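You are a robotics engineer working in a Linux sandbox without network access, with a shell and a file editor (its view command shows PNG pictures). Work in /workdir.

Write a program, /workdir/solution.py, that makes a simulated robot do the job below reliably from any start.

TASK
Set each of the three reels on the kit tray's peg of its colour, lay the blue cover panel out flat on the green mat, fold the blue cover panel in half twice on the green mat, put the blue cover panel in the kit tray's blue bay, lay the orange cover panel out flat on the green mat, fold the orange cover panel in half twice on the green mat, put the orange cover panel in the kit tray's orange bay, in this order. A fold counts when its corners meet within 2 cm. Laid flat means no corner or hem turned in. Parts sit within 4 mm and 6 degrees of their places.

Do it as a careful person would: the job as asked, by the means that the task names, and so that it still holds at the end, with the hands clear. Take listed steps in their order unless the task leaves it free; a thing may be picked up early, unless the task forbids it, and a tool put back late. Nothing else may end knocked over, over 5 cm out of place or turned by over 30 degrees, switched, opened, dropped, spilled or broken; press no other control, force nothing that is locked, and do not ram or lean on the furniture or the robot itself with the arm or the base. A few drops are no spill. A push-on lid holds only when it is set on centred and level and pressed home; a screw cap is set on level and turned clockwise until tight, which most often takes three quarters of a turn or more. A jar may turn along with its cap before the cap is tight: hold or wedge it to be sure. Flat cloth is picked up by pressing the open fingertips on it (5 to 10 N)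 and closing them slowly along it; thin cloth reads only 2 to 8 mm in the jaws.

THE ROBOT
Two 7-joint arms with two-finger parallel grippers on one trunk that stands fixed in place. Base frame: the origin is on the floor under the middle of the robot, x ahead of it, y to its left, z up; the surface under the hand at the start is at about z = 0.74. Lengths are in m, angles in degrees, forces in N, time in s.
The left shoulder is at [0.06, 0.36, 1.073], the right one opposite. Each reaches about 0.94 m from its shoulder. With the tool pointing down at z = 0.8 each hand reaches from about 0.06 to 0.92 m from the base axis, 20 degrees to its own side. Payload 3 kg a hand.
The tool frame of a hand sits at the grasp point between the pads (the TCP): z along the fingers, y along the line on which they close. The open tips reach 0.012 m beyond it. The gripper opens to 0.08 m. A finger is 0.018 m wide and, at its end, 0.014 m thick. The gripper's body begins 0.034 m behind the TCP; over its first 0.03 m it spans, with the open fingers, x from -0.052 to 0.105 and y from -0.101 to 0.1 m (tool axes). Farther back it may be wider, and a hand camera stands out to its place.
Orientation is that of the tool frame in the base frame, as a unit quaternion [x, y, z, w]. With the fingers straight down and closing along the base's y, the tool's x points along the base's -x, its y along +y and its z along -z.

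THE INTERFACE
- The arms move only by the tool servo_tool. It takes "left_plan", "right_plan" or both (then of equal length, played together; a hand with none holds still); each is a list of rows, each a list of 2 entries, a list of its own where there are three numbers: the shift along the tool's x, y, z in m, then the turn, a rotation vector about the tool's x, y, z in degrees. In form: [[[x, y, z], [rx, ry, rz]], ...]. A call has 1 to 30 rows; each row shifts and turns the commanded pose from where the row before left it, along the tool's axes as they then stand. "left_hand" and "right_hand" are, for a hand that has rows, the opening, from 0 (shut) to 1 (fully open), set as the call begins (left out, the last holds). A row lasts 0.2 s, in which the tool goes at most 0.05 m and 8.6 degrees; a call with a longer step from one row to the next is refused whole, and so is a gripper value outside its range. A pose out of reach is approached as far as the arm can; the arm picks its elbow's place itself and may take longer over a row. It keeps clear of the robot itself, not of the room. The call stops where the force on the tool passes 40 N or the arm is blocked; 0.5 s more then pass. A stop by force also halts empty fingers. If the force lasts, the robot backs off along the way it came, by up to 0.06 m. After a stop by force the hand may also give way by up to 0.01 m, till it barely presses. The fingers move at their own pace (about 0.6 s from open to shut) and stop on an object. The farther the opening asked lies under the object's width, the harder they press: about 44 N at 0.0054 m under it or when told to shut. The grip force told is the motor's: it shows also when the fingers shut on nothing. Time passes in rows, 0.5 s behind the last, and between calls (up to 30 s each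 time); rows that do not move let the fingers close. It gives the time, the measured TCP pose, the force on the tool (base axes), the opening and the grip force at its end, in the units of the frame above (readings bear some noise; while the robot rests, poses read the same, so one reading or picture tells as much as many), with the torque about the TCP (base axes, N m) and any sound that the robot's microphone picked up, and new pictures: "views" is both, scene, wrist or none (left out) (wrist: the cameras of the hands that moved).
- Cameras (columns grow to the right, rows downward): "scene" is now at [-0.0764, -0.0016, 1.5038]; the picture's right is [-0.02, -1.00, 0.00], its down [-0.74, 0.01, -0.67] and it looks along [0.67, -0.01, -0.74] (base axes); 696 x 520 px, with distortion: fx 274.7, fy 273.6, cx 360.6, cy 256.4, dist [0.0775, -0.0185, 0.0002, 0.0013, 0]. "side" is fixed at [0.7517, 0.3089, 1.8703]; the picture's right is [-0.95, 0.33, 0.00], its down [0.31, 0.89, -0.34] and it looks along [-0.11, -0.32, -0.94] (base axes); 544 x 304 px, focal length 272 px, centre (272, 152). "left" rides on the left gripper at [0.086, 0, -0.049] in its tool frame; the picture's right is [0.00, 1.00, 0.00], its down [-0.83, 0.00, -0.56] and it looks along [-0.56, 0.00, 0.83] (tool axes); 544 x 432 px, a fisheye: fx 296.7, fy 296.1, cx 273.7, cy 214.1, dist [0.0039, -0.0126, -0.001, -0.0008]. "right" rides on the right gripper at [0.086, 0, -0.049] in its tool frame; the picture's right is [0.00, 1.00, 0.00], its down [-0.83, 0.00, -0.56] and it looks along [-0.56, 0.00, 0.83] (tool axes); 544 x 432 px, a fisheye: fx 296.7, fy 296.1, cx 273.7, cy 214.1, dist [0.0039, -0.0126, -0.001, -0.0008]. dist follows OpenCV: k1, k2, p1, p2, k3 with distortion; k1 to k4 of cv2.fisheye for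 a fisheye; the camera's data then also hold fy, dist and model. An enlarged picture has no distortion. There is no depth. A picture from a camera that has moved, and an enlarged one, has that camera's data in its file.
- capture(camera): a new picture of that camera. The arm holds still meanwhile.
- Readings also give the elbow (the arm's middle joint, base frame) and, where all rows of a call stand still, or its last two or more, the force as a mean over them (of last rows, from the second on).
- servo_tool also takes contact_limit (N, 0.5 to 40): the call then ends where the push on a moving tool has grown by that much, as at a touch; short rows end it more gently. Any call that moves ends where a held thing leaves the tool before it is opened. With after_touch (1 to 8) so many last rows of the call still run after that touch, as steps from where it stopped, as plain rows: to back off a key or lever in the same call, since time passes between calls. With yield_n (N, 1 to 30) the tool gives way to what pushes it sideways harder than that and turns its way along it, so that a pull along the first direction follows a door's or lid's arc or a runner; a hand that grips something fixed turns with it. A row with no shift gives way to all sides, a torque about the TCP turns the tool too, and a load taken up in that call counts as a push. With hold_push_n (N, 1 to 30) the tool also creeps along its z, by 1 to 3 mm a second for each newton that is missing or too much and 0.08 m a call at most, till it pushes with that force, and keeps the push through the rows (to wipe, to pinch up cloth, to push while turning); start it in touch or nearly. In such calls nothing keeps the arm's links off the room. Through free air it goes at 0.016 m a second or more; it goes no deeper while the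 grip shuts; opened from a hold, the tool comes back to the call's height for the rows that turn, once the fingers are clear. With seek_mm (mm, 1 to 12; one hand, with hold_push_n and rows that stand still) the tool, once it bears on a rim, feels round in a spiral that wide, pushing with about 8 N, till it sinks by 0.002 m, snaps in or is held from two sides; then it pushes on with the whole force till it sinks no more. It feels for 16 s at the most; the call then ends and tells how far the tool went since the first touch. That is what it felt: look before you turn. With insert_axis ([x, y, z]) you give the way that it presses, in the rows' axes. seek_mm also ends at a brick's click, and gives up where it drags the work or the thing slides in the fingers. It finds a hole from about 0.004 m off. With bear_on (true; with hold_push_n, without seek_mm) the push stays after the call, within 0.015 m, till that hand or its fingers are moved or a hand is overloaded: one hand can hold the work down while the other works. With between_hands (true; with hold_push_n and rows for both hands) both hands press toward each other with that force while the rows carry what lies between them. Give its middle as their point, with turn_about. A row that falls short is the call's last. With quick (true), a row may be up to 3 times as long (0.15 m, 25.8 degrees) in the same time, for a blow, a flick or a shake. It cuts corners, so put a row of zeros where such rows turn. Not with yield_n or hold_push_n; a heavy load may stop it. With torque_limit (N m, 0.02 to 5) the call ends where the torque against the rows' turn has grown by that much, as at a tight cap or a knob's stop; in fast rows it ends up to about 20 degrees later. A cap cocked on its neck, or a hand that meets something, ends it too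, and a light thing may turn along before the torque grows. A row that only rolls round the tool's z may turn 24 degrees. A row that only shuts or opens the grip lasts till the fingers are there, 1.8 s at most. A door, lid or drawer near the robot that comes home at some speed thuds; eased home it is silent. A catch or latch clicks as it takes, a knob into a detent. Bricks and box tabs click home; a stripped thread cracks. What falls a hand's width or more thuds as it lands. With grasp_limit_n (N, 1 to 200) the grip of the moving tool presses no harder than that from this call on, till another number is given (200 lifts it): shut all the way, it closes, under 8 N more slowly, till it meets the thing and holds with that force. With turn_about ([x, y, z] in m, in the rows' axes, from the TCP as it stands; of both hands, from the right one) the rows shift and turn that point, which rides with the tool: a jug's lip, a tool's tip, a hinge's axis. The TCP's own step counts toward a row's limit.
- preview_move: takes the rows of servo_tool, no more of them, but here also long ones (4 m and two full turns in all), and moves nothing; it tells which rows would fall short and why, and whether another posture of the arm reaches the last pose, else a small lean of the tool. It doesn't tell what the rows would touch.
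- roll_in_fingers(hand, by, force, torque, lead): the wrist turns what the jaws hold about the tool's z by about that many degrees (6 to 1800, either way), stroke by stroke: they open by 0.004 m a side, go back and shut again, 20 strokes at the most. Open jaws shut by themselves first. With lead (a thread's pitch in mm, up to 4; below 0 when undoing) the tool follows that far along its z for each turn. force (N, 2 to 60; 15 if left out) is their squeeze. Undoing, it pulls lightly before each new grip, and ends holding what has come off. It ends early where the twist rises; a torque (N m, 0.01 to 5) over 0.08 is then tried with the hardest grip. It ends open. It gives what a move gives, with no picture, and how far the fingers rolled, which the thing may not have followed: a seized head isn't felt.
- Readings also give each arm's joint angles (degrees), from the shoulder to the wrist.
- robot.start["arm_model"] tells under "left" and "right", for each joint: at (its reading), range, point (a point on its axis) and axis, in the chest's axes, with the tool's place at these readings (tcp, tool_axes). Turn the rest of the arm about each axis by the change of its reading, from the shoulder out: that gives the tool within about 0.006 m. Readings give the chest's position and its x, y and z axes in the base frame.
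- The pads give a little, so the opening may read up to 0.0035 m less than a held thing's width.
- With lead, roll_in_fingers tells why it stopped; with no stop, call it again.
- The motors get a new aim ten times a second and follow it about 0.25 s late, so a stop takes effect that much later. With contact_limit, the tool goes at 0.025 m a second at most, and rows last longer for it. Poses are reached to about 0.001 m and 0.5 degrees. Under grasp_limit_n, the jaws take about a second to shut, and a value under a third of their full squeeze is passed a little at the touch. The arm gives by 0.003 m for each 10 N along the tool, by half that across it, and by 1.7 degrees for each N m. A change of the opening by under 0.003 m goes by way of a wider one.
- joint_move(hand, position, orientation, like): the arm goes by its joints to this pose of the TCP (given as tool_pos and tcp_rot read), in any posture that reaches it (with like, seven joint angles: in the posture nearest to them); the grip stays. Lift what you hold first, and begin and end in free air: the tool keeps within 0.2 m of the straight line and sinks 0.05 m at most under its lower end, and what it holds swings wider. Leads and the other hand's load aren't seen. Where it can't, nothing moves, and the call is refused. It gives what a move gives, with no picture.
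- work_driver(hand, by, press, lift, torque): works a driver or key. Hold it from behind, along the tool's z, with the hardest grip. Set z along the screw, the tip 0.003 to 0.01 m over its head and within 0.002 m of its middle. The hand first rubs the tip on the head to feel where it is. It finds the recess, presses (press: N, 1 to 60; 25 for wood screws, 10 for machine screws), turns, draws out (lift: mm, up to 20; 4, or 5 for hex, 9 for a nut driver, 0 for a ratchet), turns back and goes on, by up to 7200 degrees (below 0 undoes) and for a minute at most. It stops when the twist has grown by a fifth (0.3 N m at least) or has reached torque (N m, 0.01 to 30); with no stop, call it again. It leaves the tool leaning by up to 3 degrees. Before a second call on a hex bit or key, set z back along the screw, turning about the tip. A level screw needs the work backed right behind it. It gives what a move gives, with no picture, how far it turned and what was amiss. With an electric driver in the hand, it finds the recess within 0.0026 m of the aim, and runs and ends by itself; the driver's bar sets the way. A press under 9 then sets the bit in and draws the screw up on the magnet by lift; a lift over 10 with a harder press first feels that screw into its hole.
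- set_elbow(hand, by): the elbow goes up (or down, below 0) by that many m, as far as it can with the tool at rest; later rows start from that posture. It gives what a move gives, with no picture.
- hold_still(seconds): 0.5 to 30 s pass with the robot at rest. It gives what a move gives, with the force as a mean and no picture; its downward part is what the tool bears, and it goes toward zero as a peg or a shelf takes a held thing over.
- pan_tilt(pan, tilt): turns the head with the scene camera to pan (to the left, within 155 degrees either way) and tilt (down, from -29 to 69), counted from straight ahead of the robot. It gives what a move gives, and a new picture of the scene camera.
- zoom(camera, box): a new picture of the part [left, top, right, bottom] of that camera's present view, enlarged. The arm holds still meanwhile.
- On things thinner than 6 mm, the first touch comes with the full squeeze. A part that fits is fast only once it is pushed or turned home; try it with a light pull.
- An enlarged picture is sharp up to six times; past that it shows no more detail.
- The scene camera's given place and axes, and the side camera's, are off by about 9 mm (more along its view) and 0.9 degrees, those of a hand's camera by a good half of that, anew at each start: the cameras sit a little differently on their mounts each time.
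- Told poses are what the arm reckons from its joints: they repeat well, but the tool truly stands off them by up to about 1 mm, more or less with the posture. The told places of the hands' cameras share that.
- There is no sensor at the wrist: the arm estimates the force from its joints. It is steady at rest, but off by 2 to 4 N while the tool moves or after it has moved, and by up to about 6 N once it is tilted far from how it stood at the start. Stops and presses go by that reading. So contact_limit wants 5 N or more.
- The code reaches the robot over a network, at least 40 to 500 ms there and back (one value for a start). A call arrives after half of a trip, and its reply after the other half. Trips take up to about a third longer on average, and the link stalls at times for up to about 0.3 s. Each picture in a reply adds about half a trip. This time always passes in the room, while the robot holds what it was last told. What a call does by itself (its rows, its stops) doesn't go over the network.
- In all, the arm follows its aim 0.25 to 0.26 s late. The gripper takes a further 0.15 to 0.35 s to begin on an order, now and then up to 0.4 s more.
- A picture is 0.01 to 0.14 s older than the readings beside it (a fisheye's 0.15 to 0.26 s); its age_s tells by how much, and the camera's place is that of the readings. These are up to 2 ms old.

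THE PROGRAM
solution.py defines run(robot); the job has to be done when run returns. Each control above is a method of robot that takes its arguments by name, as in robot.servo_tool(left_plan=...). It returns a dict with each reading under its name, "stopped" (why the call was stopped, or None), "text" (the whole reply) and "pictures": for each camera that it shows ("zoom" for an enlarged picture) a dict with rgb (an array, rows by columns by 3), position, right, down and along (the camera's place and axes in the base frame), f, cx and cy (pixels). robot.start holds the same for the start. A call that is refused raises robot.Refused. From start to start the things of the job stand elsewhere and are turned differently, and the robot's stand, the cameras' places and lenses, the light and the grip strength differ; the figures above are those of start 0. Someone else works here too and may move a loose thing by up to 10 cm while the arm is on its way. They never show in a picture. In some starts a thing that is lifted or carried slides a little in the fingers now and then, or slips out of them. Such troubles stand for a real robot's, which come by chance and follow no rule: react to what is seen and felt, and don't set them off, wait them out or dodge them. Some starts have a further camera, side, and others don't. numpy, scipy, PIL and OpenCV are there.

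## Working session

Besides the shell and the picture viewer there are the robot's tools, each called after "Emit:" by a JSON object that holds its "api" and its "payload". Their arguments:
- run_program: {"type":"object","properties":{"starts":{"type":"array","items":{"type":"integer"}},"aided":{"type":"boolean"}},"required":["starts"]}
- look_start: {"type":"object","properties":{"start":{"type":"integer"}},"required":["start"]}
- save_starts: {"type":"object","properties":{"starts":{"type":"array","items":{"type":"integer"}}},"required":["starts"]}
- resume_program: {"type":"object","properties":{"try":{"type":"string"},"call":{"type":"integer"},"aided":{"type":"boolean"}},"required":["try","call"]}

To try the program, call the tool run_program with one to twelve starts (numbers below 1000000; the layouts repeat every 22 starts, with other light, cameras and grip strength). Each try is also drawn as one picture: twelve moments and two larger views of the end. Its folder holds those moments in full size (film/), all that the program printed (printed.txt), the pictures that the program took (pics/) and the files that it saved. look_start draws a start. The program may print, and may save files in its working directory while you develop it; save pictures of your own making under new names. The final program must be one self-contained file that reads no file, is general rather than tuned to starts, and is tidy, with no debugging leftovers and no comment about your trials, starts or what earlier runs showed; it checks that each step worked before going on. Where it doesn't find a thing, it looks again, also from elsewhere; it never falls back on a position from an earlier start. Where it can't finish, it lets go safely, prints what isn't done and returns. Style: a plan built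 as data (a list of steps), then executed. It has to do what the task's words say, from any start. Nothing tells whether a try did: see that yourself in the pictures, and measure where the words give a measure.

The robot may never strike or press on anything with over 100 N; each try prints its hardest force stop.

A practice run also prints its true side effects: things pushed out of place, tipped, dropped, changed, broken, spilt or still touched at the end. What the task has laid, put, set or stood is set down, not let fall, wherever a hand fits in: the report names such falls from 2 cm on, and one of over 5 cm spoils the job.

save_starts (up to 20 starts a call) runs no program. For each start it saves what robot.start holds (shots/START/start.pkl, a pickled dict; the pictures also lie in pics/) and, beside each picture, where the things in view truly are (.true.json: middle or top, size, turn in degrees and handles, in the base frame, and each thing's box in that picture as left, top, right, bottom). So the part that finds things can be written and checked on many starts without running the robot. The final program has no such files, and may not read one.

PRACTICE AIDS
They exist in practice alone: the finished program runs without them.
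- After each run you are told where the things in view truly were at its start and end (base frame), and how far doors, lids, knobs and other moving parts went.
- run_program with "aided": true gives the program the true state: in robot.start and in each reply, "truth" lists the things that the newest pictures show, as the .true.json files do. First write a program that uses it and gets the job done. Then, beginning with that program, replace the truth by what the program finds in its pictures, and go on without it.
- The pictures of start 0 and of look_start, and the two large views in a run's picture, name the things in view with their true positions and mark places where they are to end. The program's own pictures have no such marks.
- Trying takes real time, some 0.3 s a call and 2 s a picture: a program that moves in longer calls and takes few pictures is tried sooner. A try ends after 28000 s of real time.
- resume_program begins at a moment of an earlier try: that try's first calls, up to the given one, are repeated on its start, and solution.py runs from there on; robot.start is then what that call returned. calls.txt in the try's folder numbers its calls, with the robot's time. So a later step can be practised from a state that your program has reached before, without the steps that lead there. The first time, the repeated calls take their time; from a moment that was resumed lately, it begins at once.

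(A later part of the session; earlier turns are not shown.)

```bash
cd /workdir; ls; ls dev src; wc -l src/*
```

```text
__pycache__
dev
pics
runs
shots
solution.py
src
start0
dev:
build.sh
cal.pkl
cam.py
crop.py
d1.py
d2.py
data.py
e1.py
e10.py
e11.py
e12.py
e13.py
e14.py
e15.py
e16.py
e2.py
e3.py
e4.py
e5.py
e6.py
e7.py
e8.py
e9.py
hook.py
last.sh
lib0.py
lib1.py
m_a.png
m_b.png
mkres.py
mock.py
mode.py
mont.py
quick.py
rb.sh
res.py
s.png
sheet.py
sol.py
src_v1
summ.py
t1.py
t2.py
t3.py
t4.py
tab.py
tt.sh
var.py
x1.py
x2.py
x3.py
x4.py
x5.py
x6.py
x7.py
y1.py
y2.py

src:
a_base.py
b_eyes.py
c_find.py
d_bench.py
e_reels.py
f_tray.py
g_cloth.py
z_plan.py
  231 src/a_base.py
  165 src/b_eyes.py
  143 src/c_find.py
   82 src/d_bench.py
  112 src/e_reels.py
  115 src/f_tray.py
  233 src/g_cloth.py
   36 src/z_plan.py
 1117 total
```

```bash
cd /workdir; cat src/a_base.py src/b_eyes.py
```

```text
"""Kit job: three reels onto their pegs, two cover panels folded twice and put into their bays."""
import itertools
import math

import cv2
import numpy as np
from scipy.optimize import least_squares
from scipy.spatial.transform import Rotation

# Sizes of the furniture, the parts and the robot (m).
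TABLE_Z, MAT_Z = 0.740, 0.742
MAT_HALF = np.array([0.160, 0.195])
MAT_LINES = np.linspace(-0.148, 0.148, 7), np.linspace(-0.183, 0.183, 8)
TABLE_FROM_MAT = np.array([[-0.19, -0.60], [0.51, 0.58]])
PANEL = np.array([0.28, 0.34])
LAYER = 0.0009
HANGING = 0.162  # length of a folded panel that hangs from the fingertips
TRAY_HALF = np.array([0.118, 0.206])
BAY_Z, STRIP_Z, PEG_Z = 0.744, 0.766, 0.810
BAY_AT = {'blue': -0.1155, 'orange': 0.1155}
BAY_MARK_HALF = np.array([0.088, 0.0665])
PEG_AT = {'blue': -0.0785, 'black': 0.0, 'orange': 0.0785}
REELS = {'orange': (0.018, 0.050), 'blue': (0.018, 0.050), 'black': (0.025, 0.034)}  # radius, height
HANDS = ('left', 'right')
SIDE = {'left': 1, 'right': -1}
SHOULDER = {hand: np.array([0.06, 0.36 * SIDE[hand]]) for hand in HANDS}
REACH = 0.77  # from the shoulder, with the tool upright near the table
TIP = 0.0124  # height of the TCP when the fingertips touch a surface
GIVE = 0.0003  # how far the arm gives along the tool for each newton
CAMERA = np.array([0.086, 0, -0.049])
HAND_BOXES = np.array([[[-0.010, -0.060, -0.3], [0.010, 0.060, 0.012]], [[-0.052, -0.101, -0.3], [0.105, 0.101, -0.034]]])
DOWN = Rotation.from_quat([0, 1, 0, 0])
REST = [[0, 0, 0], [0, 0, 0]]
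SQUARE = np.array([[-1, -1], [1, -1], [1, 1], [-1, 1]])  # near right, far right, far left, near left

# The outer fingertip's way at an edge that it turns up: inward and upward from the edge (m), and the hand's lean.
PEEL_HEM = [(-0.007, 0, 2), (0.004, 0, 2), (0.007, 0.004, 4), (0.010, 0.010, 8), (0.016, 0.017, 10), (0.020, 0.005, 10)]
PEEL_CREASE = [(-0.008, 0, 2), (0.004, 0, 2), (0.007, 0.004, 4), (0.011, 0.010, 8), (0.018, 0.017, 10), (0.024, 0.004, 10)]
TUNE = dict(inset=0.0175, aim=(0.0, 0.002), end=0.019, aside=0.0, rise=0.0, step=0.012, near_pitch=-8)


class Trouble(Exception):
    """A step did not go as it should."""


def length(v):
    return float(np.linalg.norm(v))


def unit(v):
    return np.asarray(v, float) / length(v)


def heading(v):
    return math.degrees(math.atan2(v[1], v[0]))


def towards(degrees):
    return np.array([math.cos(math.radians(degrees)), math.sin(math.radians(degrees))])


def turned(points, degrees):
    return np.asarray(points, float) @ np.array([towards(degrees), towards(degrees + 90)])


def wrap(degrees, middle=0.0, period=360.0):
    return (degrees - middle + period / 2) % period - period / 2 + middle


def ring(radius, count=12):
    return radius * np.array([towards(360 * i / count) for i in range(count)])


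def at_height(xy, z):
    xy = np.asarray(xy, float)
    return np.concatenate([xy, np.broadcast_to(z, xy.shape[:-1])[..., None]], -1)


def pose(xy, z, yaw=0.0, pitch=0.0, roll=0.0):
    """Tool pointing down. At yaw 0 the camera is on the robot's side and the jaws close along y;
    a positive pitch swings the fingers to the camera's side."""
    return np.array([xy[0], xy[1], z, yaw, pitch, roll], float)


def raised(q, dz, shift=(0, 0)):
    return q + [*shift, dz, 0, 0, 0]


def attitude(q):
    return Rotation.from_euler('z', q[3], degrees=True) * DOWN * Rotation.from_euler('YX', q[4:], degrees=True)


def tip_height(pitch):
    """Height of the TCP when the tips of the pitched fingers touch a surface."""
    return TIP * math.cos(math.radians(pitch)) + 0.009 * abs(math.sin(math.radians(pitch)))


def reach(hand, xy):
    return length(np.asarray(xy)[:2] - SHOULDER[hand])


def stretch(hand, q):
    """How far the wrist is from the shoulder."""
    return reach(hand, q[:3] - attitude(q).apply((0, 0, 0.19)))


def easy_yaw(hand, xy):
    """The yaw in the middle of the wrist's range, which spans 164 degrees to either side."""
    return heading(np.asarray(xy)[:2] - SHOULDER[hand]) - 45 * SIDE[hand]


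def twist(hand, q):
    return abs(wrap(q[3] - easy_yaw(hand, q)))


def clearance(q, points):
    """How far the open hand stays from these points on its way down to a pose."""
    local = attitude(q).inv().apply(points - q[:3])
    return min(np.maximum(low - local, local - high).max(1).min() for low, high in HAND_BOXES)


class Arms:
    """Moves the two hands through poses given in the base frame."""

    def __init__(self, robot):
        self.robot = robot
        self.state = dict(robot.start)
        self.middle = 0.0

    def call(self, control, **arguments):
        try:
            reply = getattr(self.robot, control)(**arguments)
        except self.robot.Refused as refusal:
            raise Trouble(f'{control} was refused: {refusal}') from refusal
        self.state.update(reply)
        return reply

    def at(self, hand):
        place, turn = self.state[hand + '_tool_pos'], Rotation.from_quat(self.state[hand + '_tcp_rot'])
        yaw = wrap(heading(turn.as_matrix()[:2, 1]) - 90, easy_yaw(hand, place))
        tilt = (attitude(pose(place, 0, yaw)).inv() * turn).as_euler('YXZ', degrees=True)
        return np.array([*place, yaw, *tilt[:2]])

    def width(self, hand):
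        return self.state[hand + '_gripper_width']

    def push(self, hand):
        return self.state[hand + '_ft_force'][2]

    def play(self, ways, rest=0, jaws=None, **options):
        """One row from each pose of a hand's way to the next. Tells why it stopped, if it did."""
        rows = {}
        for hand, way in ways.items():
            rows[hand] = []
            for a, b in zip(way[:-1], way[1:]):
                back = attitude(a).inv()
                rows[hand].append([back.apply(b[:3] - a[:3]).tolist(),
                                   (back * attitude(b)).as_rotvec(degrees=True).tolist()])
            rows[hand] += [REST] * rest
            if jaws is not None:
                options[hand + '_hand'] = float(np.clip(jaws / 0.08, 0, 1))
        for first in range(0, max(map(len, rows.values())), 30):
            reply = self.call('servo_tool', **{hand + '_plan': r[first:first + 30] for hand, r in rows.items()}, **options)
            if reply['stopped']:
                return reply['stopped']
        return None

    def glide(self, goals, step=0.045, turn=8.0, **options):
        """Goes through each hand's list of poses in straight lines, the hands in step."""
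        ways = {hand: [self.at(hand)] for hand in goals}
        for leg in zip(*goals.values()):
            leg = [pose(q, q[2], wrap(q[3], easy_yaw(hand, q)), *q[4:]) for hand, q in zip(goals, leg)]
            shifts = [goal - way[-1] for goal, way in zip(leg, ways.values())]
            count = max(max(length(d[:3]) / step, length(d[3:]) / turn) for d in shifts)
            for goal, way in zip(leg, ways.values()):
                way.extend(np.linspace(way[-1], goal, max(1, math.ceil(count - 1e-6)) + 1)[1:])
        return self.play(ways, **options)

    def move(self, goals, **options):
        """A glide that has to arrive."""
        stopped = self.glide(goals, **options)
        if stopped:
            raise Trouble('a move was ' + stopped)
        for hand, way in goals.items():
            if length(self.at(hand)[:3] - way[-1][:3]) > 0.012:
                raise Trouble(f'the {hand} hand fell short of {np.round(way[-1], 3)}')

    def go(self, hand, *way, **options):
        self.move({hand: way}, **options)

    def feel(self, hand, goal):
        """Down to a pose, slowly. Tells whether something firm stopped the hand before it."""
        for _ in range(4):
            before = self.at(hand)[2]
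            if not self.glide({hand: [goal]}, contact_limit=6) or self.at(hand)[2] < goal[2] + 0.002:
                return False
            if self.push(hand) > 5 or before - self.at(hand)[2] < 0.002:
                break
        return True

    def wait(self, hands, rows=1, **options):
        return self.play({hand: [] for hand in hands}, rest=rows, **options)

    def lift(self, hands, z, **options):
        """Straight up to that height, unless the hand is higher already."""
        goals = {hand: [raised(self.at(hand), z - self.at(hand)[2])] for hand in hands if self.at(hand)[2] < z - 0.005}
        if goals:
            self.glide(goals, **options)

    def travel(self, goals, jaws=None):
        """Empty hands, above everything on the table, by their joints, so that the elbows end upright."""
        self.lift(goals, 0.86)
        if jaws is not None and any(abs(self.width(hand) - jaws) > 0.003 for hand in goals):
            self.wait(goals, 1, jaws=jaws)
        for hand, q in goals.items():
            out = heading(q[:2] - SHOULDER[hand])
            like = [-SIDE[hand] * out, 10, 0, 115, 0, 55, -SIDE[hand] * (out - wrap(q[3], easy_yaw(hand, q)))]
            stopped = self.call('joint_move', hand=hand, position=q[:3].tolist(), orientation=attitude(q).as_quat().tolist(),
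                                like=like)['stopped']
            if stopped:
                raise Trouble('a move was ' + stopped)

    def park(self, hands=HANDS):
        """Clear of the table, of the other arm and of the head camera's view."""
        goals = {'left': pose((0.48, self.middle + 0.55), 1.15, -45), 'right': pose((0.53, self.middle - 0.32), 1.17, 70)}
        self.travel({hand: goals[hand] for hand in hands if length(self.at(hand)[:3] - goals[hand][:3]) > 0.05})

    def alone(self, hand, q, **options):
        """One hand travels to its work once the other is out of the way."""
        self.park([other for other in HANDS if other != hand])
        self.travel({hand: q}, **options)


class View:
    """A picture and the geometry of its camera, whose mounting error (shift, turn) is taken out."""

    def __init__(self, picture, error):
        self.picture = picture
        self.told = np.array([picture['right'], picture['down'], picture['along']], float)
        self.place = picture['position'] + error[:3] @ self.told
        self.axes = Rotation.from_rotvec(error[3:]).as_matrix() @ self.told

    def pixels(self, points):
        """Column and row of each point; far outside the picture for those that the lens cannot see."""
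        p = self.picture
        x, y, z = np.moveaxis((points - self.place) @ self.axes.T, -1, 0)
        aside = np.hypot(x, y) + 1e-12
        angle = np.arctan2(aside, z)
        k = p.get('dist', np.zeros(5))
        if p.get('model') == 'fisheye':
            gain = angle * np.polyval([*k[3::-1], 1], angle ** 2)
        else:
            slope = np.tan(np.minimum(angle, 1.1))
            gain = slope * np.polyval([k[1], k[0], 1], slope ** 2)
        spots = np.stack([p['cx'] + p['f'] * gain * x / aside, p['cy'] + p.get('fy', p['f']) * gain * y / aside], -1)
        return np.where(angle[..., None] < 1.05, spots, -1e4)

    def colours(self, points):
        spots = self.pixels(points).astype(np.float32)
        return cv2.remap(self.picture['rgb'], spots[..., 0], spots[..., 1], cv2.INTER_LINEAR).astype(np.float32)

    def onto(self, points, z):
        """Where the lines of sight through these points meet the level z."""
        rays = np.asarray(points) - self.place
        return self.place[:2] + rays[..., :2] * (z - self.place[2]) / rays[..., 2:]


class Chart:
    """A level rectangle of the room as a view shows it, straightened: columns along x, rows along y."""

    def __init__(self, view, low, high, z, grain):
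        self.low, self.grain = np.asarray(low, float), grain
        xs, ys = (np.arange(a, b, grain) for a, b in zip(low, high))
        self.xy = np.stack(np.meshgrid(xs, ys), -1)
        self.rgb = view.colours(at_height(self.xy, z))
        self.bright = self.rgb.mean(-1)

    def disc(self, across):
        return cv2.getStructuringElement(cv2.MORPH_ELLIPSE, (2 * round(across / self.grain / 2) + 1,) * 2)

    def mask(self, colour):
        return tinted(self.rgb, colour).astype(np.uint8)

    def opened(self, mask, across):
        """Without whatever is narrower than that."""
        return cv2.morphologyEx(mask, cv2.MORPH_OPEN, self.disc(across))

    def closed(self, mask, across):
        return cv2.morphologyEx(mask, cv2.MORPH_CLOSE, self.disc(across))

    def outlines(self, mask):
        """The rims of the mask's patches, the largest first."""
        rims = cv2.findContours(mask, cv2.RETR_EXTERNAL, cv2.CHAIN_APPROX_NONE)[0]
        return [self.low + self.grain * rim[:, 0] for rim in sorted(rims, key=cv2.contourArea, reverse=True)]


def tinted(rgb, colour):
    """Which pixels have that colour, in any light."""
    total = rgb.sum(-1)
    if colour == 'black':
        return (total > 0) & (rgb.max(-1) < 75) & (np.ptp(rgb, axis=-1) < 18)
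    channel, least = {'orange': (0, 0.22), 'green': (1, 0.065), 'blue': (2, 0.13)}[colour]
    return 1.5 * rgb[..., channel] - 0.5 * total > least * (total + 30)


def find_mat(view, low, high):
    """The mat's middle, from its near, far and right edges; a panel may hide the left one."""
    chart = Chart(view, low, high, MAT_Z, 0.002)
    green = chart.xy[chart.opened(chart.closed(chart.mask('green'), 0.004), 0.008) > 0]
    if len(green) < 2000:
        raise Trouble('the green mat is not to be seen')
    green = green[np.all(np.abs(green - np.median(green, 0)) < 2 * MAT_HALF, 1)]
    return np.array([(green[:, 0].min() + green[:, 0].max()) / 2, green[:, 1].min() + MAT_HALF[1]])


def grid_marks(view, near):
    """Points on the mat's printed lines: where each seems to be, across which axis its line lies, and how far out."""
    middle = find_mat(view, near - MAT_HALF - 0.06, near + MAT_HALF + 0.06)
    chart = Chart(view, middle - MAT_HALF - 0.01, middle + MAT_HALF + 0.01, MAT_Z, 0.001)
    bare = cv2.erode(chart.closed(chart.mask('green'), 0.005), chart.disc(0.010)) > 0
    marks = []
    for axis in (0, 1):
        blur = lambda wide: cv2.GaussianBlur(chart.bright, (0, 0), sigmaX=(wide, 4)[axis], sigmaY=(4, wide)[axis])
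        ridge = (blur(1.0) + 5) / (blur(2.5) + 5) - 1
        before, after = np.roll(ridge, 1, 1 - axis), np.roll(ridge, -1, 1 - axis)
        crest = bare & (ridge > 0.003 + 4 * np.median(np.abs(ridge[bare]))) & (ridge > before) & (ridge >= after)
        crest &= np.indices(ridge.shape)[axis] % 8 == 0
        xy = chart.xy[crest]
        xy[:, axis] += chart.grain * (after - before)[crest] / (2 * (2 * ridge - before - after)[crest])
        lines = middle[axis] + MAT_LINES[axis]
        nearest = np.abs(xy[:, axis, None] - lines).argmin(1)
        marks += [(*p, axis, MAT_LINES[axis][i]) for p, i in zip(xy, nearest) if abs(p[axis] - lines[i]) < 0.014]
    return np.reshape(marks, (-1, 4))


def calibrate(sightings, mat):
    """The mat's middle and each camera's mounting error, from (camera, picture, grid marks) of several views."""
    cameras = sorted({camera for camera, _, _ in sightings})
    spread = np.tile([0.006] * 3 + [0.012] * 3, len(cameras))

    def misfit(guess):
        errors = dict(zip(cameras, guess[2:].reshape(-1, 6)))
        parts = [guess[2:] / spread * 0.5]
        for camera, picture, marks in sightings:
            view = View(picture, errors[camera])
            rays = (at_height(marks[:, :2], MAT_Z) - picture['position']) @ view.told.T @ view.axes
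            off = view.onto(view.place + rays, MAT_Z) - guess[:2]
            parts.append((np.where(marks[:, 2], off[:, 1], off[:, 0]) - marks[:, 3]) / 0.001)
        return np.concatenate(parts)

    guess = np.concatenate([mat, np.zeros_like(spread)])
    for loss in ('soft_l1', 'cauchy'):
        fit = least_squares(misfit, guess, loss=loss, f_scale=0.7, x_scale=0.01)
        guess = fit.x
    if min(len(marks) for _, _, marks in sightings) < 40 or np.median(np.abs(fit.fun)) > 0.8:
        raise Trouble("the cameras do not agree on the mat's grid")
    return guess[:2], dict(zip(cameras, guess[2:].reshape(-1, 6)))


class Eyes:
    """Takes pictures with the head camera and the hand cameras."""

    def __init__(self, arms):
        self.arms = arms
        self.errors = {camera: np.zeros(6) for camera in ('scene', *HANDS)}
        self.wide = arms.state['pictures']['scene']

    def camera(self, name):
        return View(self.arms.call('capture', camera=name)['pictures'][name], self.errors[name])

    def head(self, low, high):
        """An enlarged picture of that rectangle of the table."""
        spots = View(self.wide, self.errors['scene']).pixels(at_height(np.where(SQUARE > 0, high, low), MAT_Z))
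        last = np.array(self.wide['rgb'].shape[1::-1]) - 1
        box = np.clip([spots.min(0) - 4, spots.max(0) + 4], 0, last)
        return View(self.arms.call('zoom', camera='scene', box=box.astype(int).ravel().tolist())['pictures']['zoom'],
                    self.errors['scene'])

    def above(self, hand, xy, height, yaw, pitch=25.0):
        """A picture from straight above a place."""
        q = pose(xy, MAT_Z + height, yaw, pitch)
        q[:3] -= attitude(q).apply(CAMERA)
        self.arms.alone(hand, q, jaws=0.08)
        return self.camera(hand)

    def calibrate(self, rise):
        """Finds the mat and, on its printed grid, how each camera really sits. Gives the mat's middle."""
        self.arms.park()
        mat = find_mat(self.camera('scene'), (0.2, -0.6), (1.0, 0.6))
        views = [('scene', self.head(mat - 0.22, mat + 0.22))]
        for hand, yaw, back in (('left', -90, 0.04), ('right', 180, 0.05), ('right', 0, 0.05)):
            self.arms.alone(hand, pose(mat - back * towards(yaw), 0.95 + rise, yaw), jaws=0.08)
            views.append((hand, self.camera(hand)))
        sightings = [(camera, view.picture, grid_marks(View(view.picture, np.zeros(6)), mat)) for camera, view in views]
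        mat, self.errors = calibrate(sightings, mat)
        return mat
```

```bash
cd /workdir; cat src/c_find.py src/d_bench.py src/e_reels.py
```

```text
class Tray:
    """The tray's pose. Its x runs along the pegs, its y from the blue bay to the orange one."""

    def __init__(self, middle, yaw):
        self.middle, self.yaw = np.asarray(middle, float), yaw

    def place(self, points):
        return self.middle + turned(points, self.yaw)

    def local(self, xy):
        return turned(np.asarray(xy) - self.middle, -self.yaw)

    def peg(self, colour):
        return self.place((PEG_AT[colour], 0))

    def corners(self):
        return self.place(TRAY_HALF * SQUARE)

    def walls(self):
        corners = self.corners()
        return np.concatenate([np.linspace(a, b, 20, endpoint=False) for a, b in zip(corners, np.roll(corners, 1, 0))])

    def apart(self, other):
        return np.linalg.norm(self.corners() - other.corners(), axis=1).max()

    def gap(self, xy):
        """How far outside the tray's walls a point is."""
        return (np.abs(self.local(xy)) - TRAY_HALF).max(-1)


def bay_marks(view, low, high, rise, grain):
    """The thin blue and orange lines that a view shows, as masks of a chart of the bays' floor."""
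    chart = Chart(view, low, high, BAY_Z + rise, grain)
    masks = {colour: chart.mask(colour) for colour in BAY_AT}
    return chart, {colour: mask & ~cv2.dilate(chart.opened(mask, 0.016), chart.disc(0.008)) for colour, mask in masks.items()}


def search_tray(view, low, high):
    """A rough pose: where the two coloured frames on the bays' floor match best."""
    chart, masks = bay_marks(view, low, high, 0, 0.002)
    masks = {colour: cv2.resize(mask.astype(np.float32), None, fx=1 / 3, fy=1 / 3, interpolation=cv2.INTER_AREA)
             for colour, mask in masks.items()}
    best = (-1, None)
    for yaw in range(0, 360, 3):
        match = 0
        for colour, mask in masks.items():
            frame = np.zeros((81, 81), np.float32)
            corners = turned(BAY_MARK_HALF * SQUARE + (0, BAY_AT[colour]), yaw) / 0.006 + 40
            cv2.polylines(frame, [np.int32(np.round(corners))], True, 1)
            match = match + np.sqrt(np.abs(cv2.filter2D(mask, -1, cv2.blur(frame, (2, 2)), borderType=cv2.BORDER_CONSTANT)))
        _, most, _, spot = cv2.minMaxLoc(match)
        if most > best[0]:
            best = most, Tray(chart.low + 0.006 * np.array(spot), yaw)
    return best[1]


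def fit_tray(view, near, rise):
    """The exact pose close to a rough one, or None if the frames are not there."""
    chart, masks = bay_marks(view, near.middle - 0.24, near.middle + 0.24, rise, 0.001)
    xy = np.concatenate([chart.xy[mask > 0][::5] for mask in masks.values()])
    bays = np.concatenate([np.tile((0, BAY_AT[colour]), (len(chart.xy[mask > 0][::5]), 1)) for colour, mask in masks.items()])
    beyond = lambda guess: np.abs(Tray(guess[:2], guess[2]).local(xy) - bays) - BAY_MARK_HALF
    guess = np.array([*near.middle, near.yaw])
    for band in (0.02, 0.008, 0.005):
        close = np.abs(beyond(guess).max(1)) < band
        sides = beyond(guess)[close].argmax(1)
        if min(np.sum(sides == 0), np.sum(sides == 1)) < 120:
            return None
        guess = least_squares(lambda g: beyond(g)[close].max(1), guess, loss='soft_l1', f_scale=0.003, x_scale=[1, 1, 400]).x
    off = np.abs(beyond(guess).max(1))
    return Tray(guess[:2], guess[2]) if np.sum(off < 0.005) > 0.85 * np.sum(off < 0.015) else None


def reel_shows(view, colour, xy, foot):
    """Whether an upright reel's white top and, unless seen from right above, its coloured side are at that place."""
    radius, height = REELS[colour]
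    top = view.colours(at_height(xy + ring(0.66 * radius, 24)[None], foot + height))
    white = top.min(-1)
    if white.min() < 0.55 * np.percentile(top.max(-1), 75) or white.min() < 45:
        return False
    sight = view.place - (*xy, foot + height)
    if np.hypot(*sight[:2]) < 0.55 * sight[2]:
        return True
    facing = xy + np.array([0.92 * radius * towards(heading(sight) + a) for a in (-25, 0, 25)])
    side = view.colours(np.stack([at_height(facing, foot + share * height) for share in (0.3, 0.45, 0.6)]))
    return tinted(side, colour).mean() > 0.65


def find_reel(view, colour, low, high, foot):
    """The middle of an upright reel, by the dark bore in its white top, or None."""
    chart = Chart(view, np.asarray(low) - 0.02, np.asarray(high) + 0.02, foot + REELS[colour][1], 0.001)
    white = cv2.GaussianBlur(chart.rgb.min(-1), (0, 0), 1.5)
    around = np.min([np.roll(white, np.int32(np.round(step)), (0, 1)) for step in ring(11)], 0)
    depth = ((around - white) / (around + 20))[20:-20, 20:-20]
    peaks = np.argwhere((depth > 0.2) & (depth == cv2.dilate(depth, chart.disc(0.02))))
    for row, column in sorted(peaks + 20, key=lambda p: -depth[p[0] - 20, p[1] - 20]):
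        patch = np.s_[row - 9:row + 10, column - 9:column + 10]
        dark = np.clip(0.7 * around[row, column] + 0.3 * white[row, column] - white[patch], 0, None) * chart.disc(0.018)
        xy = np.average(chart.xy[patch].reshape(-1, 2), 0, np.minimum(dark, 0.5 * dark.max()).ravel())
        if reel_shows(view, colour, xy, foot):
            return xy
    return None


class Sheet:
    """The outline of a panel, flat or folded, taken as a four-cornered thing turned about as hinted."""

    def __init__(self, rim, hint=0.0):
        self.rim = rim
        self.area = cv2.contourArea(np.float32(rim))
        yaw = wrap(cv2.minAreaRect(np.float32(rim))[2], hint, 90)
        self.corners = rim[np.argmax(turned(rim, -yaw) @ SQUARE.T, 0)]
        self.middle = self.corners.mean(0)
        self.yaw = heading(self.corners[[1, 2]].sum(0) - self.corners[[0, 3]].sum(0))
        self.size = np.ptp(self.local(rim), axis=0)

    def local(self, xy):
        return turned(np.asarray(xy) - self.middle, -self.yaw)

    def inside(self, xy):
        """How far within the outline a point is."""
        return cv2.pointPolygonTest(np.float32(self.rim), tuple(map(float, xy)), True)

    def edge(self, start, direction):
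        """Where a line from a point within leaves the outline."""
        local = turned(self.rim - start, -direction)
        return start + local[np.abs(local[:, 1]) < 0.004, 0].max() * towards(direction)

    def is_flat(self):
        """Spread to its full size, with all four corners out."""
        diagonals = np.linalg.norm(self.corners[:2] - self.corners[2:], axis=1)
        return (self.area > 0.965 * PANEL.prod() and diagonals.sum() > 2 * length(PANEL) - 0.014
                and self.size.prod() < 1.2 * PANEL.prod())


def find_sheet(view, colour, low, high, hint=0.0, z=MAT_Z + LAYER):
    """The largest patch of that colour, or None if it is too small to be a panel."""
    chart = Chart(view, low, high, z, 0.001)
    mask = chart.closed(chart.mask(colour), 0.004)
    rims = chart.outlines(mask & cv2.dilate(chart.opened(mask, 0.014), chart.disc(0.010)))
    return Sheet(rims[0], hint) if rims and cv2.contourArea(np.float32(rims[0])) > 0.008 else None


class Bench:
    """The robot at the table, and what it knows of the things there."""

    def __init__(self, robot):
        self.arms = Arms(robot)
        self.eyes = Eyes(self.arms)
        self.mat = self.table = self.tray = self.tray_home = None
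        self.reels = {}  # colour: where it stands on the table
        self.mounted = set()
        self.cloth = None  # the outline of the panel in work, as last seen
        self.picked = {}  # hand: the pose in which it took what it holds
        self.looks = 0

    def find_mat(self):
        if self.looks:
            self.eyes.wide = self.arms.call('pan_tilt', pan=8 * (-1) ** self.looks, tilt=48)['pictures']['scene']
        self.looks += 1
        self.mat = self.eyes.calibrate(rise=0.03 * (self.looks - 1))
        self.table = self.mat + TABLE_FROM_MAT
        self.arms.middle = self.mat[1]

    def on_mat(self, xy):
        """How far within the mat's edge a point is."""
        return (MAT_HALF - np.abs(np.asarray(xy)[..., :2] - self.mat)).min(-1)

    def floor(self, xy):
        return MAT_Z if self.on_mat(xy) > 0 else TABLE_Z

    def rise(self, tray):
        """By how much the mat lifts the tray."""
        return (MAT_Z - TABLE_Z) * min(1.0, 3 * np.mean(self.on_mat(tray.walls()) > 0))

    def overview(self):
        """Looks over the whole table and finds the tray."""
        self.arms.park()
        view = self.eyes.head(*self.table)
        if not (self.track_tray(view, 0.3) if self.tray else None):
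            self.tray = search_tray(view, *self.table)
            if not self.track_tray(view, 0.3):
                raise Trouble('the tray is not to be seen')
        return view

    def track_tray(self, view, within=0.04):
        """Renews the tray's pose: by its two thread reels once they are on, as panels will hide the frames."""
        rise, tray = self.rise(self.tray), None
        if {'blue', 'orange'} <= self.mounted:
            blue, orange = (find_reel(view, colour, self.tray.peg(colour) - within, self.tray.peg(colour) + within, STRIP_Z + rise)
                            for colour in ('blue', 'orange'))
            if blue is not None and orange is not None and abs(length(orange - blue) - 2 * PEG_AT['orange']) < 0.008:
                tray = Tray((blue + orange) / 2, heading(orange - blue))
        tray = tray or fit_tray(view, self.tray, rise)
        self.tray = tray or self.tray
        return tray is not None

    def obstacles(self, without=None, tray=None):
        """The highest points of what stands on the table, and the room's wall at its right end."""
        tray = tray or self.tray
        points = [at_height(tray.walls(), STRIP_Z + 0.002),
                  at_height(np.linspace(self.table[0], (self.table[1, 0], self.table[0, 1]), 24) - (0, 0.015), 0.9)]
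        for colour, (radius, height) in REELS.items():
            points.append(at_height(tray.peg(colour) + ring(radius if colour in self.mounted else 0.004), PEG_Z + 0.008))
            if colour in self.reels and colour != without:
                points.append(at_height(self.reels[colour] + ring(radius), MAT_Z + height))
        return np.concatenate(points)

    def let_go(self, hands, jaws=0.08, z=0.86):
        self.arms.wait(hands, 1, jaws=jaws)
        self.picked = {hand: q for hand, q in self.picked.items() if hand not in hands}
        self.arms.lift(hands, z)

    def recover(self):
        """After trouble: sets down what is still held where it was taken, and clears the hands."""
        held = {hand: q for hand, q in self.picked.items() if self.arms.width(hand) > 0.0008}
        if held:
            heights = {hand: max(self.arms.at(hand)[2] - q[2], 0.006) for hand, q in held.items()}
            self.arms.glide({hand: [raised(q, heights[hand]), raised(q, 0.012)] for hand, q in held.items()}, step=0.025)
            self.arms.glide({hand: [raised(q, 0.001)] for hand, q in held.items()}, contact_limit=6)
        for hand in HANDS:
            if hand in self.picked or self.arms.at(hand)[2] < 0.85:
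                self.let_go([hand], jaws=self.arms.width(hand) + 0.02)


def spot_reels(bench):
    """Looks the table over for the reels that are not on their pegs yet."""
    view = bench.overview()
    bench.reels = {}
    for colour in REELS.keys() - bench.mounted:
        xy = find_reel(view, colour, *bench.table, TABLE_Z + 0.001)
        if xy is not None:
            bench.reels[colour] = xy


def grip_depth(colour):
    return 0.16 * REELS[colour][1]


def take_reel(bench, hand, colour, grip):
    """Hovers, finds the reel anew with the hand's camera and shuts the jaws round its top."""
    arms, (radius, height) = bench.arms, REELS[colour]
    back = -attitude(grip).apply((0, 0, 1))[:2]
    arms.alone(hand, raised(grip, 0.105, 0.08 * back), jaws=0.08)
    xy = find_reel(bench.eyes.camera(hand), colour, grip[:2] - 0.025, grip[:2] + 0.025, bench.floor(grip))
    if xy is None:
        raise Trouble(f'the {colour} reel is no longer where it was')
    grip = pose(xy, *grip[2:])
    arms.go(hand, raised(grip, 0.032, 0.02 * back))
    if arms.feel(hand, grip):
        raise Trouble(f'the hand met something on its way to the {colour} reel')
    arms.wait([hand], 3, jaws=0, grasp_limit_n=200)
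    if abs(arms.width(hand) - 2 * radius) > 0.005:
        raise Trouble(f'the jaws missed the {colour} reel')
    bench.picked[hand] = arms.at(hand)
    return arms.at(hand)


def free_spot(bench, colour, fits):
    """A place for a reel, clear of everything else, near where it is now and within the right hand's easy reach."""
    view = bench.eyes.head(*bench.table)
    chart = Chart(view, *bench.table, MAT_Z, 0.01)
    cloth = cv2.dilate(chart.opened(chart.mask('blue') | chart.mask('orange'), 0.08), chart.disc(0.10))
    things = bench.obstacles(without=colour)[:, :2]
    spots = chart.xy[6:-6, 6:-6][cloth[6:-6, 6:-6] == 0]
    for xy in sorted(spots, key=lambda xy: length(xy - bench.reels[colour]) + 10 * max(0, reach('right', xy) - REACH + 0.02)):
        if (0.4 < reach('right', xy) < reach('right', bench.reels[colour]) - 0.02 and abs(bench.on_mat(xy)) > 0.032
                and bench.tray.gap(xy) > 0 and np.linalg.norm(things - xy, axis=1).min() > 0.07 and fits(xy)):
            return xy
    raise Trouble('there is no free place on the table')


def fetch_reel(bench, colour):
    """Brings a far reel nearer, with the fingers stretched out toward it."""
    arms, xy, height = bench.arms, bench.reels[colour], REELS[colour][1]
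    hand = 'right' if reach('right', xy) < max(0.86, reach('left', xy)) else 'left'
    out = heading(xy - SHOULDER[hand])
    pitch = float(np.interp(reach(hand, xy), [REACH, 0.83, 0.87], [10, 25, 38]))
    things = bench.obstacles(without=colour)
    grip = max((pose(xy, bench.floor(xy) + height - 0.011, out + 180 + aside, pitch) for aside in (0, -12, 12, -24, 24)),
               key=lambda q: min(clearance(q, things), 0.012) - (twist(hand, q) > 150))
    spot = free_spot(bench, colour, lambda to: reach(hand, to) < max(REACH, reach(hand, xy) - 0.01)
                     and clearance(pose(to, *grip[2:]), things) > 0.008)
    grip = take_reel(bench, hand, colour, grip)
    down = pose(spot, grip[2] + bench.floor(spot) - bench.floor(grip), *grip[3:])
    direct = all(np.linalg.norm(things[:, :2] - q[:2], axis=1).min() > 0.06 and clearance(raised(q, 0.012), things) > 0.01
                 for q in np.linspace(grip, down, 12))
    over = 0.015 if direct else 0.09
    arms.go(hand, raised(grip, over, -0.015 * towards(out)), raised(down, over), raised(down, 0.012), step=0.03)
    arms.feel(hand, raised(down, -0.001))
    bench.let_go([hand])
    bench.reels[colour] = spot


def mount_reel(bench, colour):
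    """Takes an upright reel from above and lowers it over its peg."""
    arms, xy, height = bench.arms, bench.reels[colour], REELS[colour][1]
    below = height - grip_depth(colour)
    yaw = wrap(bench.tray.yaw, easy_yaw('right', bench.tray.middle), 180)
    things = bench.obstacles(without=colour)
    grip = max((pose(xy, bench.floor(xy) + below, easy_yaw('right', xy) + turn) for turn in range(-135, 136, 15)),
               key=lambda q: min(clearance(q, things), 0.02) - 1e-5 * abs(q[3] - yaw))
    grip = take_reel(bench, 'right', colour, grip)
    above = lambda gap: pose(bench.tray.peg(colour), PEG_Z + below + gap, yaw)
    arms.go('right', pose(grip, PEG_Z + below + 0.035, grip[3]), above(0.06), step=0.035)
    if not bench.track_tray(bench.eyes.camera('right')):
        raise Trouble('the tray is no longer where it was')
    arms.go('right', above(0.018))
    seated = above(STRIP_Z - PEG_Z - 0.004)
    for spiral in (6, 10, None):
        arms.feel('right', pose(arms.at('right'), *seated[2:]))
        if arms.at('right')[2] < seated[2] + 0.024:
            break
        if not spiral:
            arms.go('right', above(0.04))
            raise Trouble(f'the {colour} reel does not go over its peg')
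        arms.wait(['right'], 3, hold_push_n=8, seek_mm=spiral)
    bench.let_go(['right'], z=0.90)
    view = bench.eyes.camera('right')
    bench.track_tray(view)
    if not reel_shows(view, colour, bench.tray.peg(colour), STRIP_Z + bench.rise(bench.tray)):
        raise Trouble(f'the {colour} reel does not sit on its peg')
    bench.mounted.add(colour)
    del bench.reels[colour]


def set_reel(bench):
    """Sets the nearest of the loose reels on its peg."""
    spot_reels(bench)
    if not bench.reels:
        raise Trouble('no reel is to be seen on the table')
    colour = min(bench.reels, key=lambda c: reach('right', bench.reels[c]))
    while reach('right', bench.reels[colour]) > REACH:
        fetch_reel(bench, colour)
    mount_reel(bench, colour)
```

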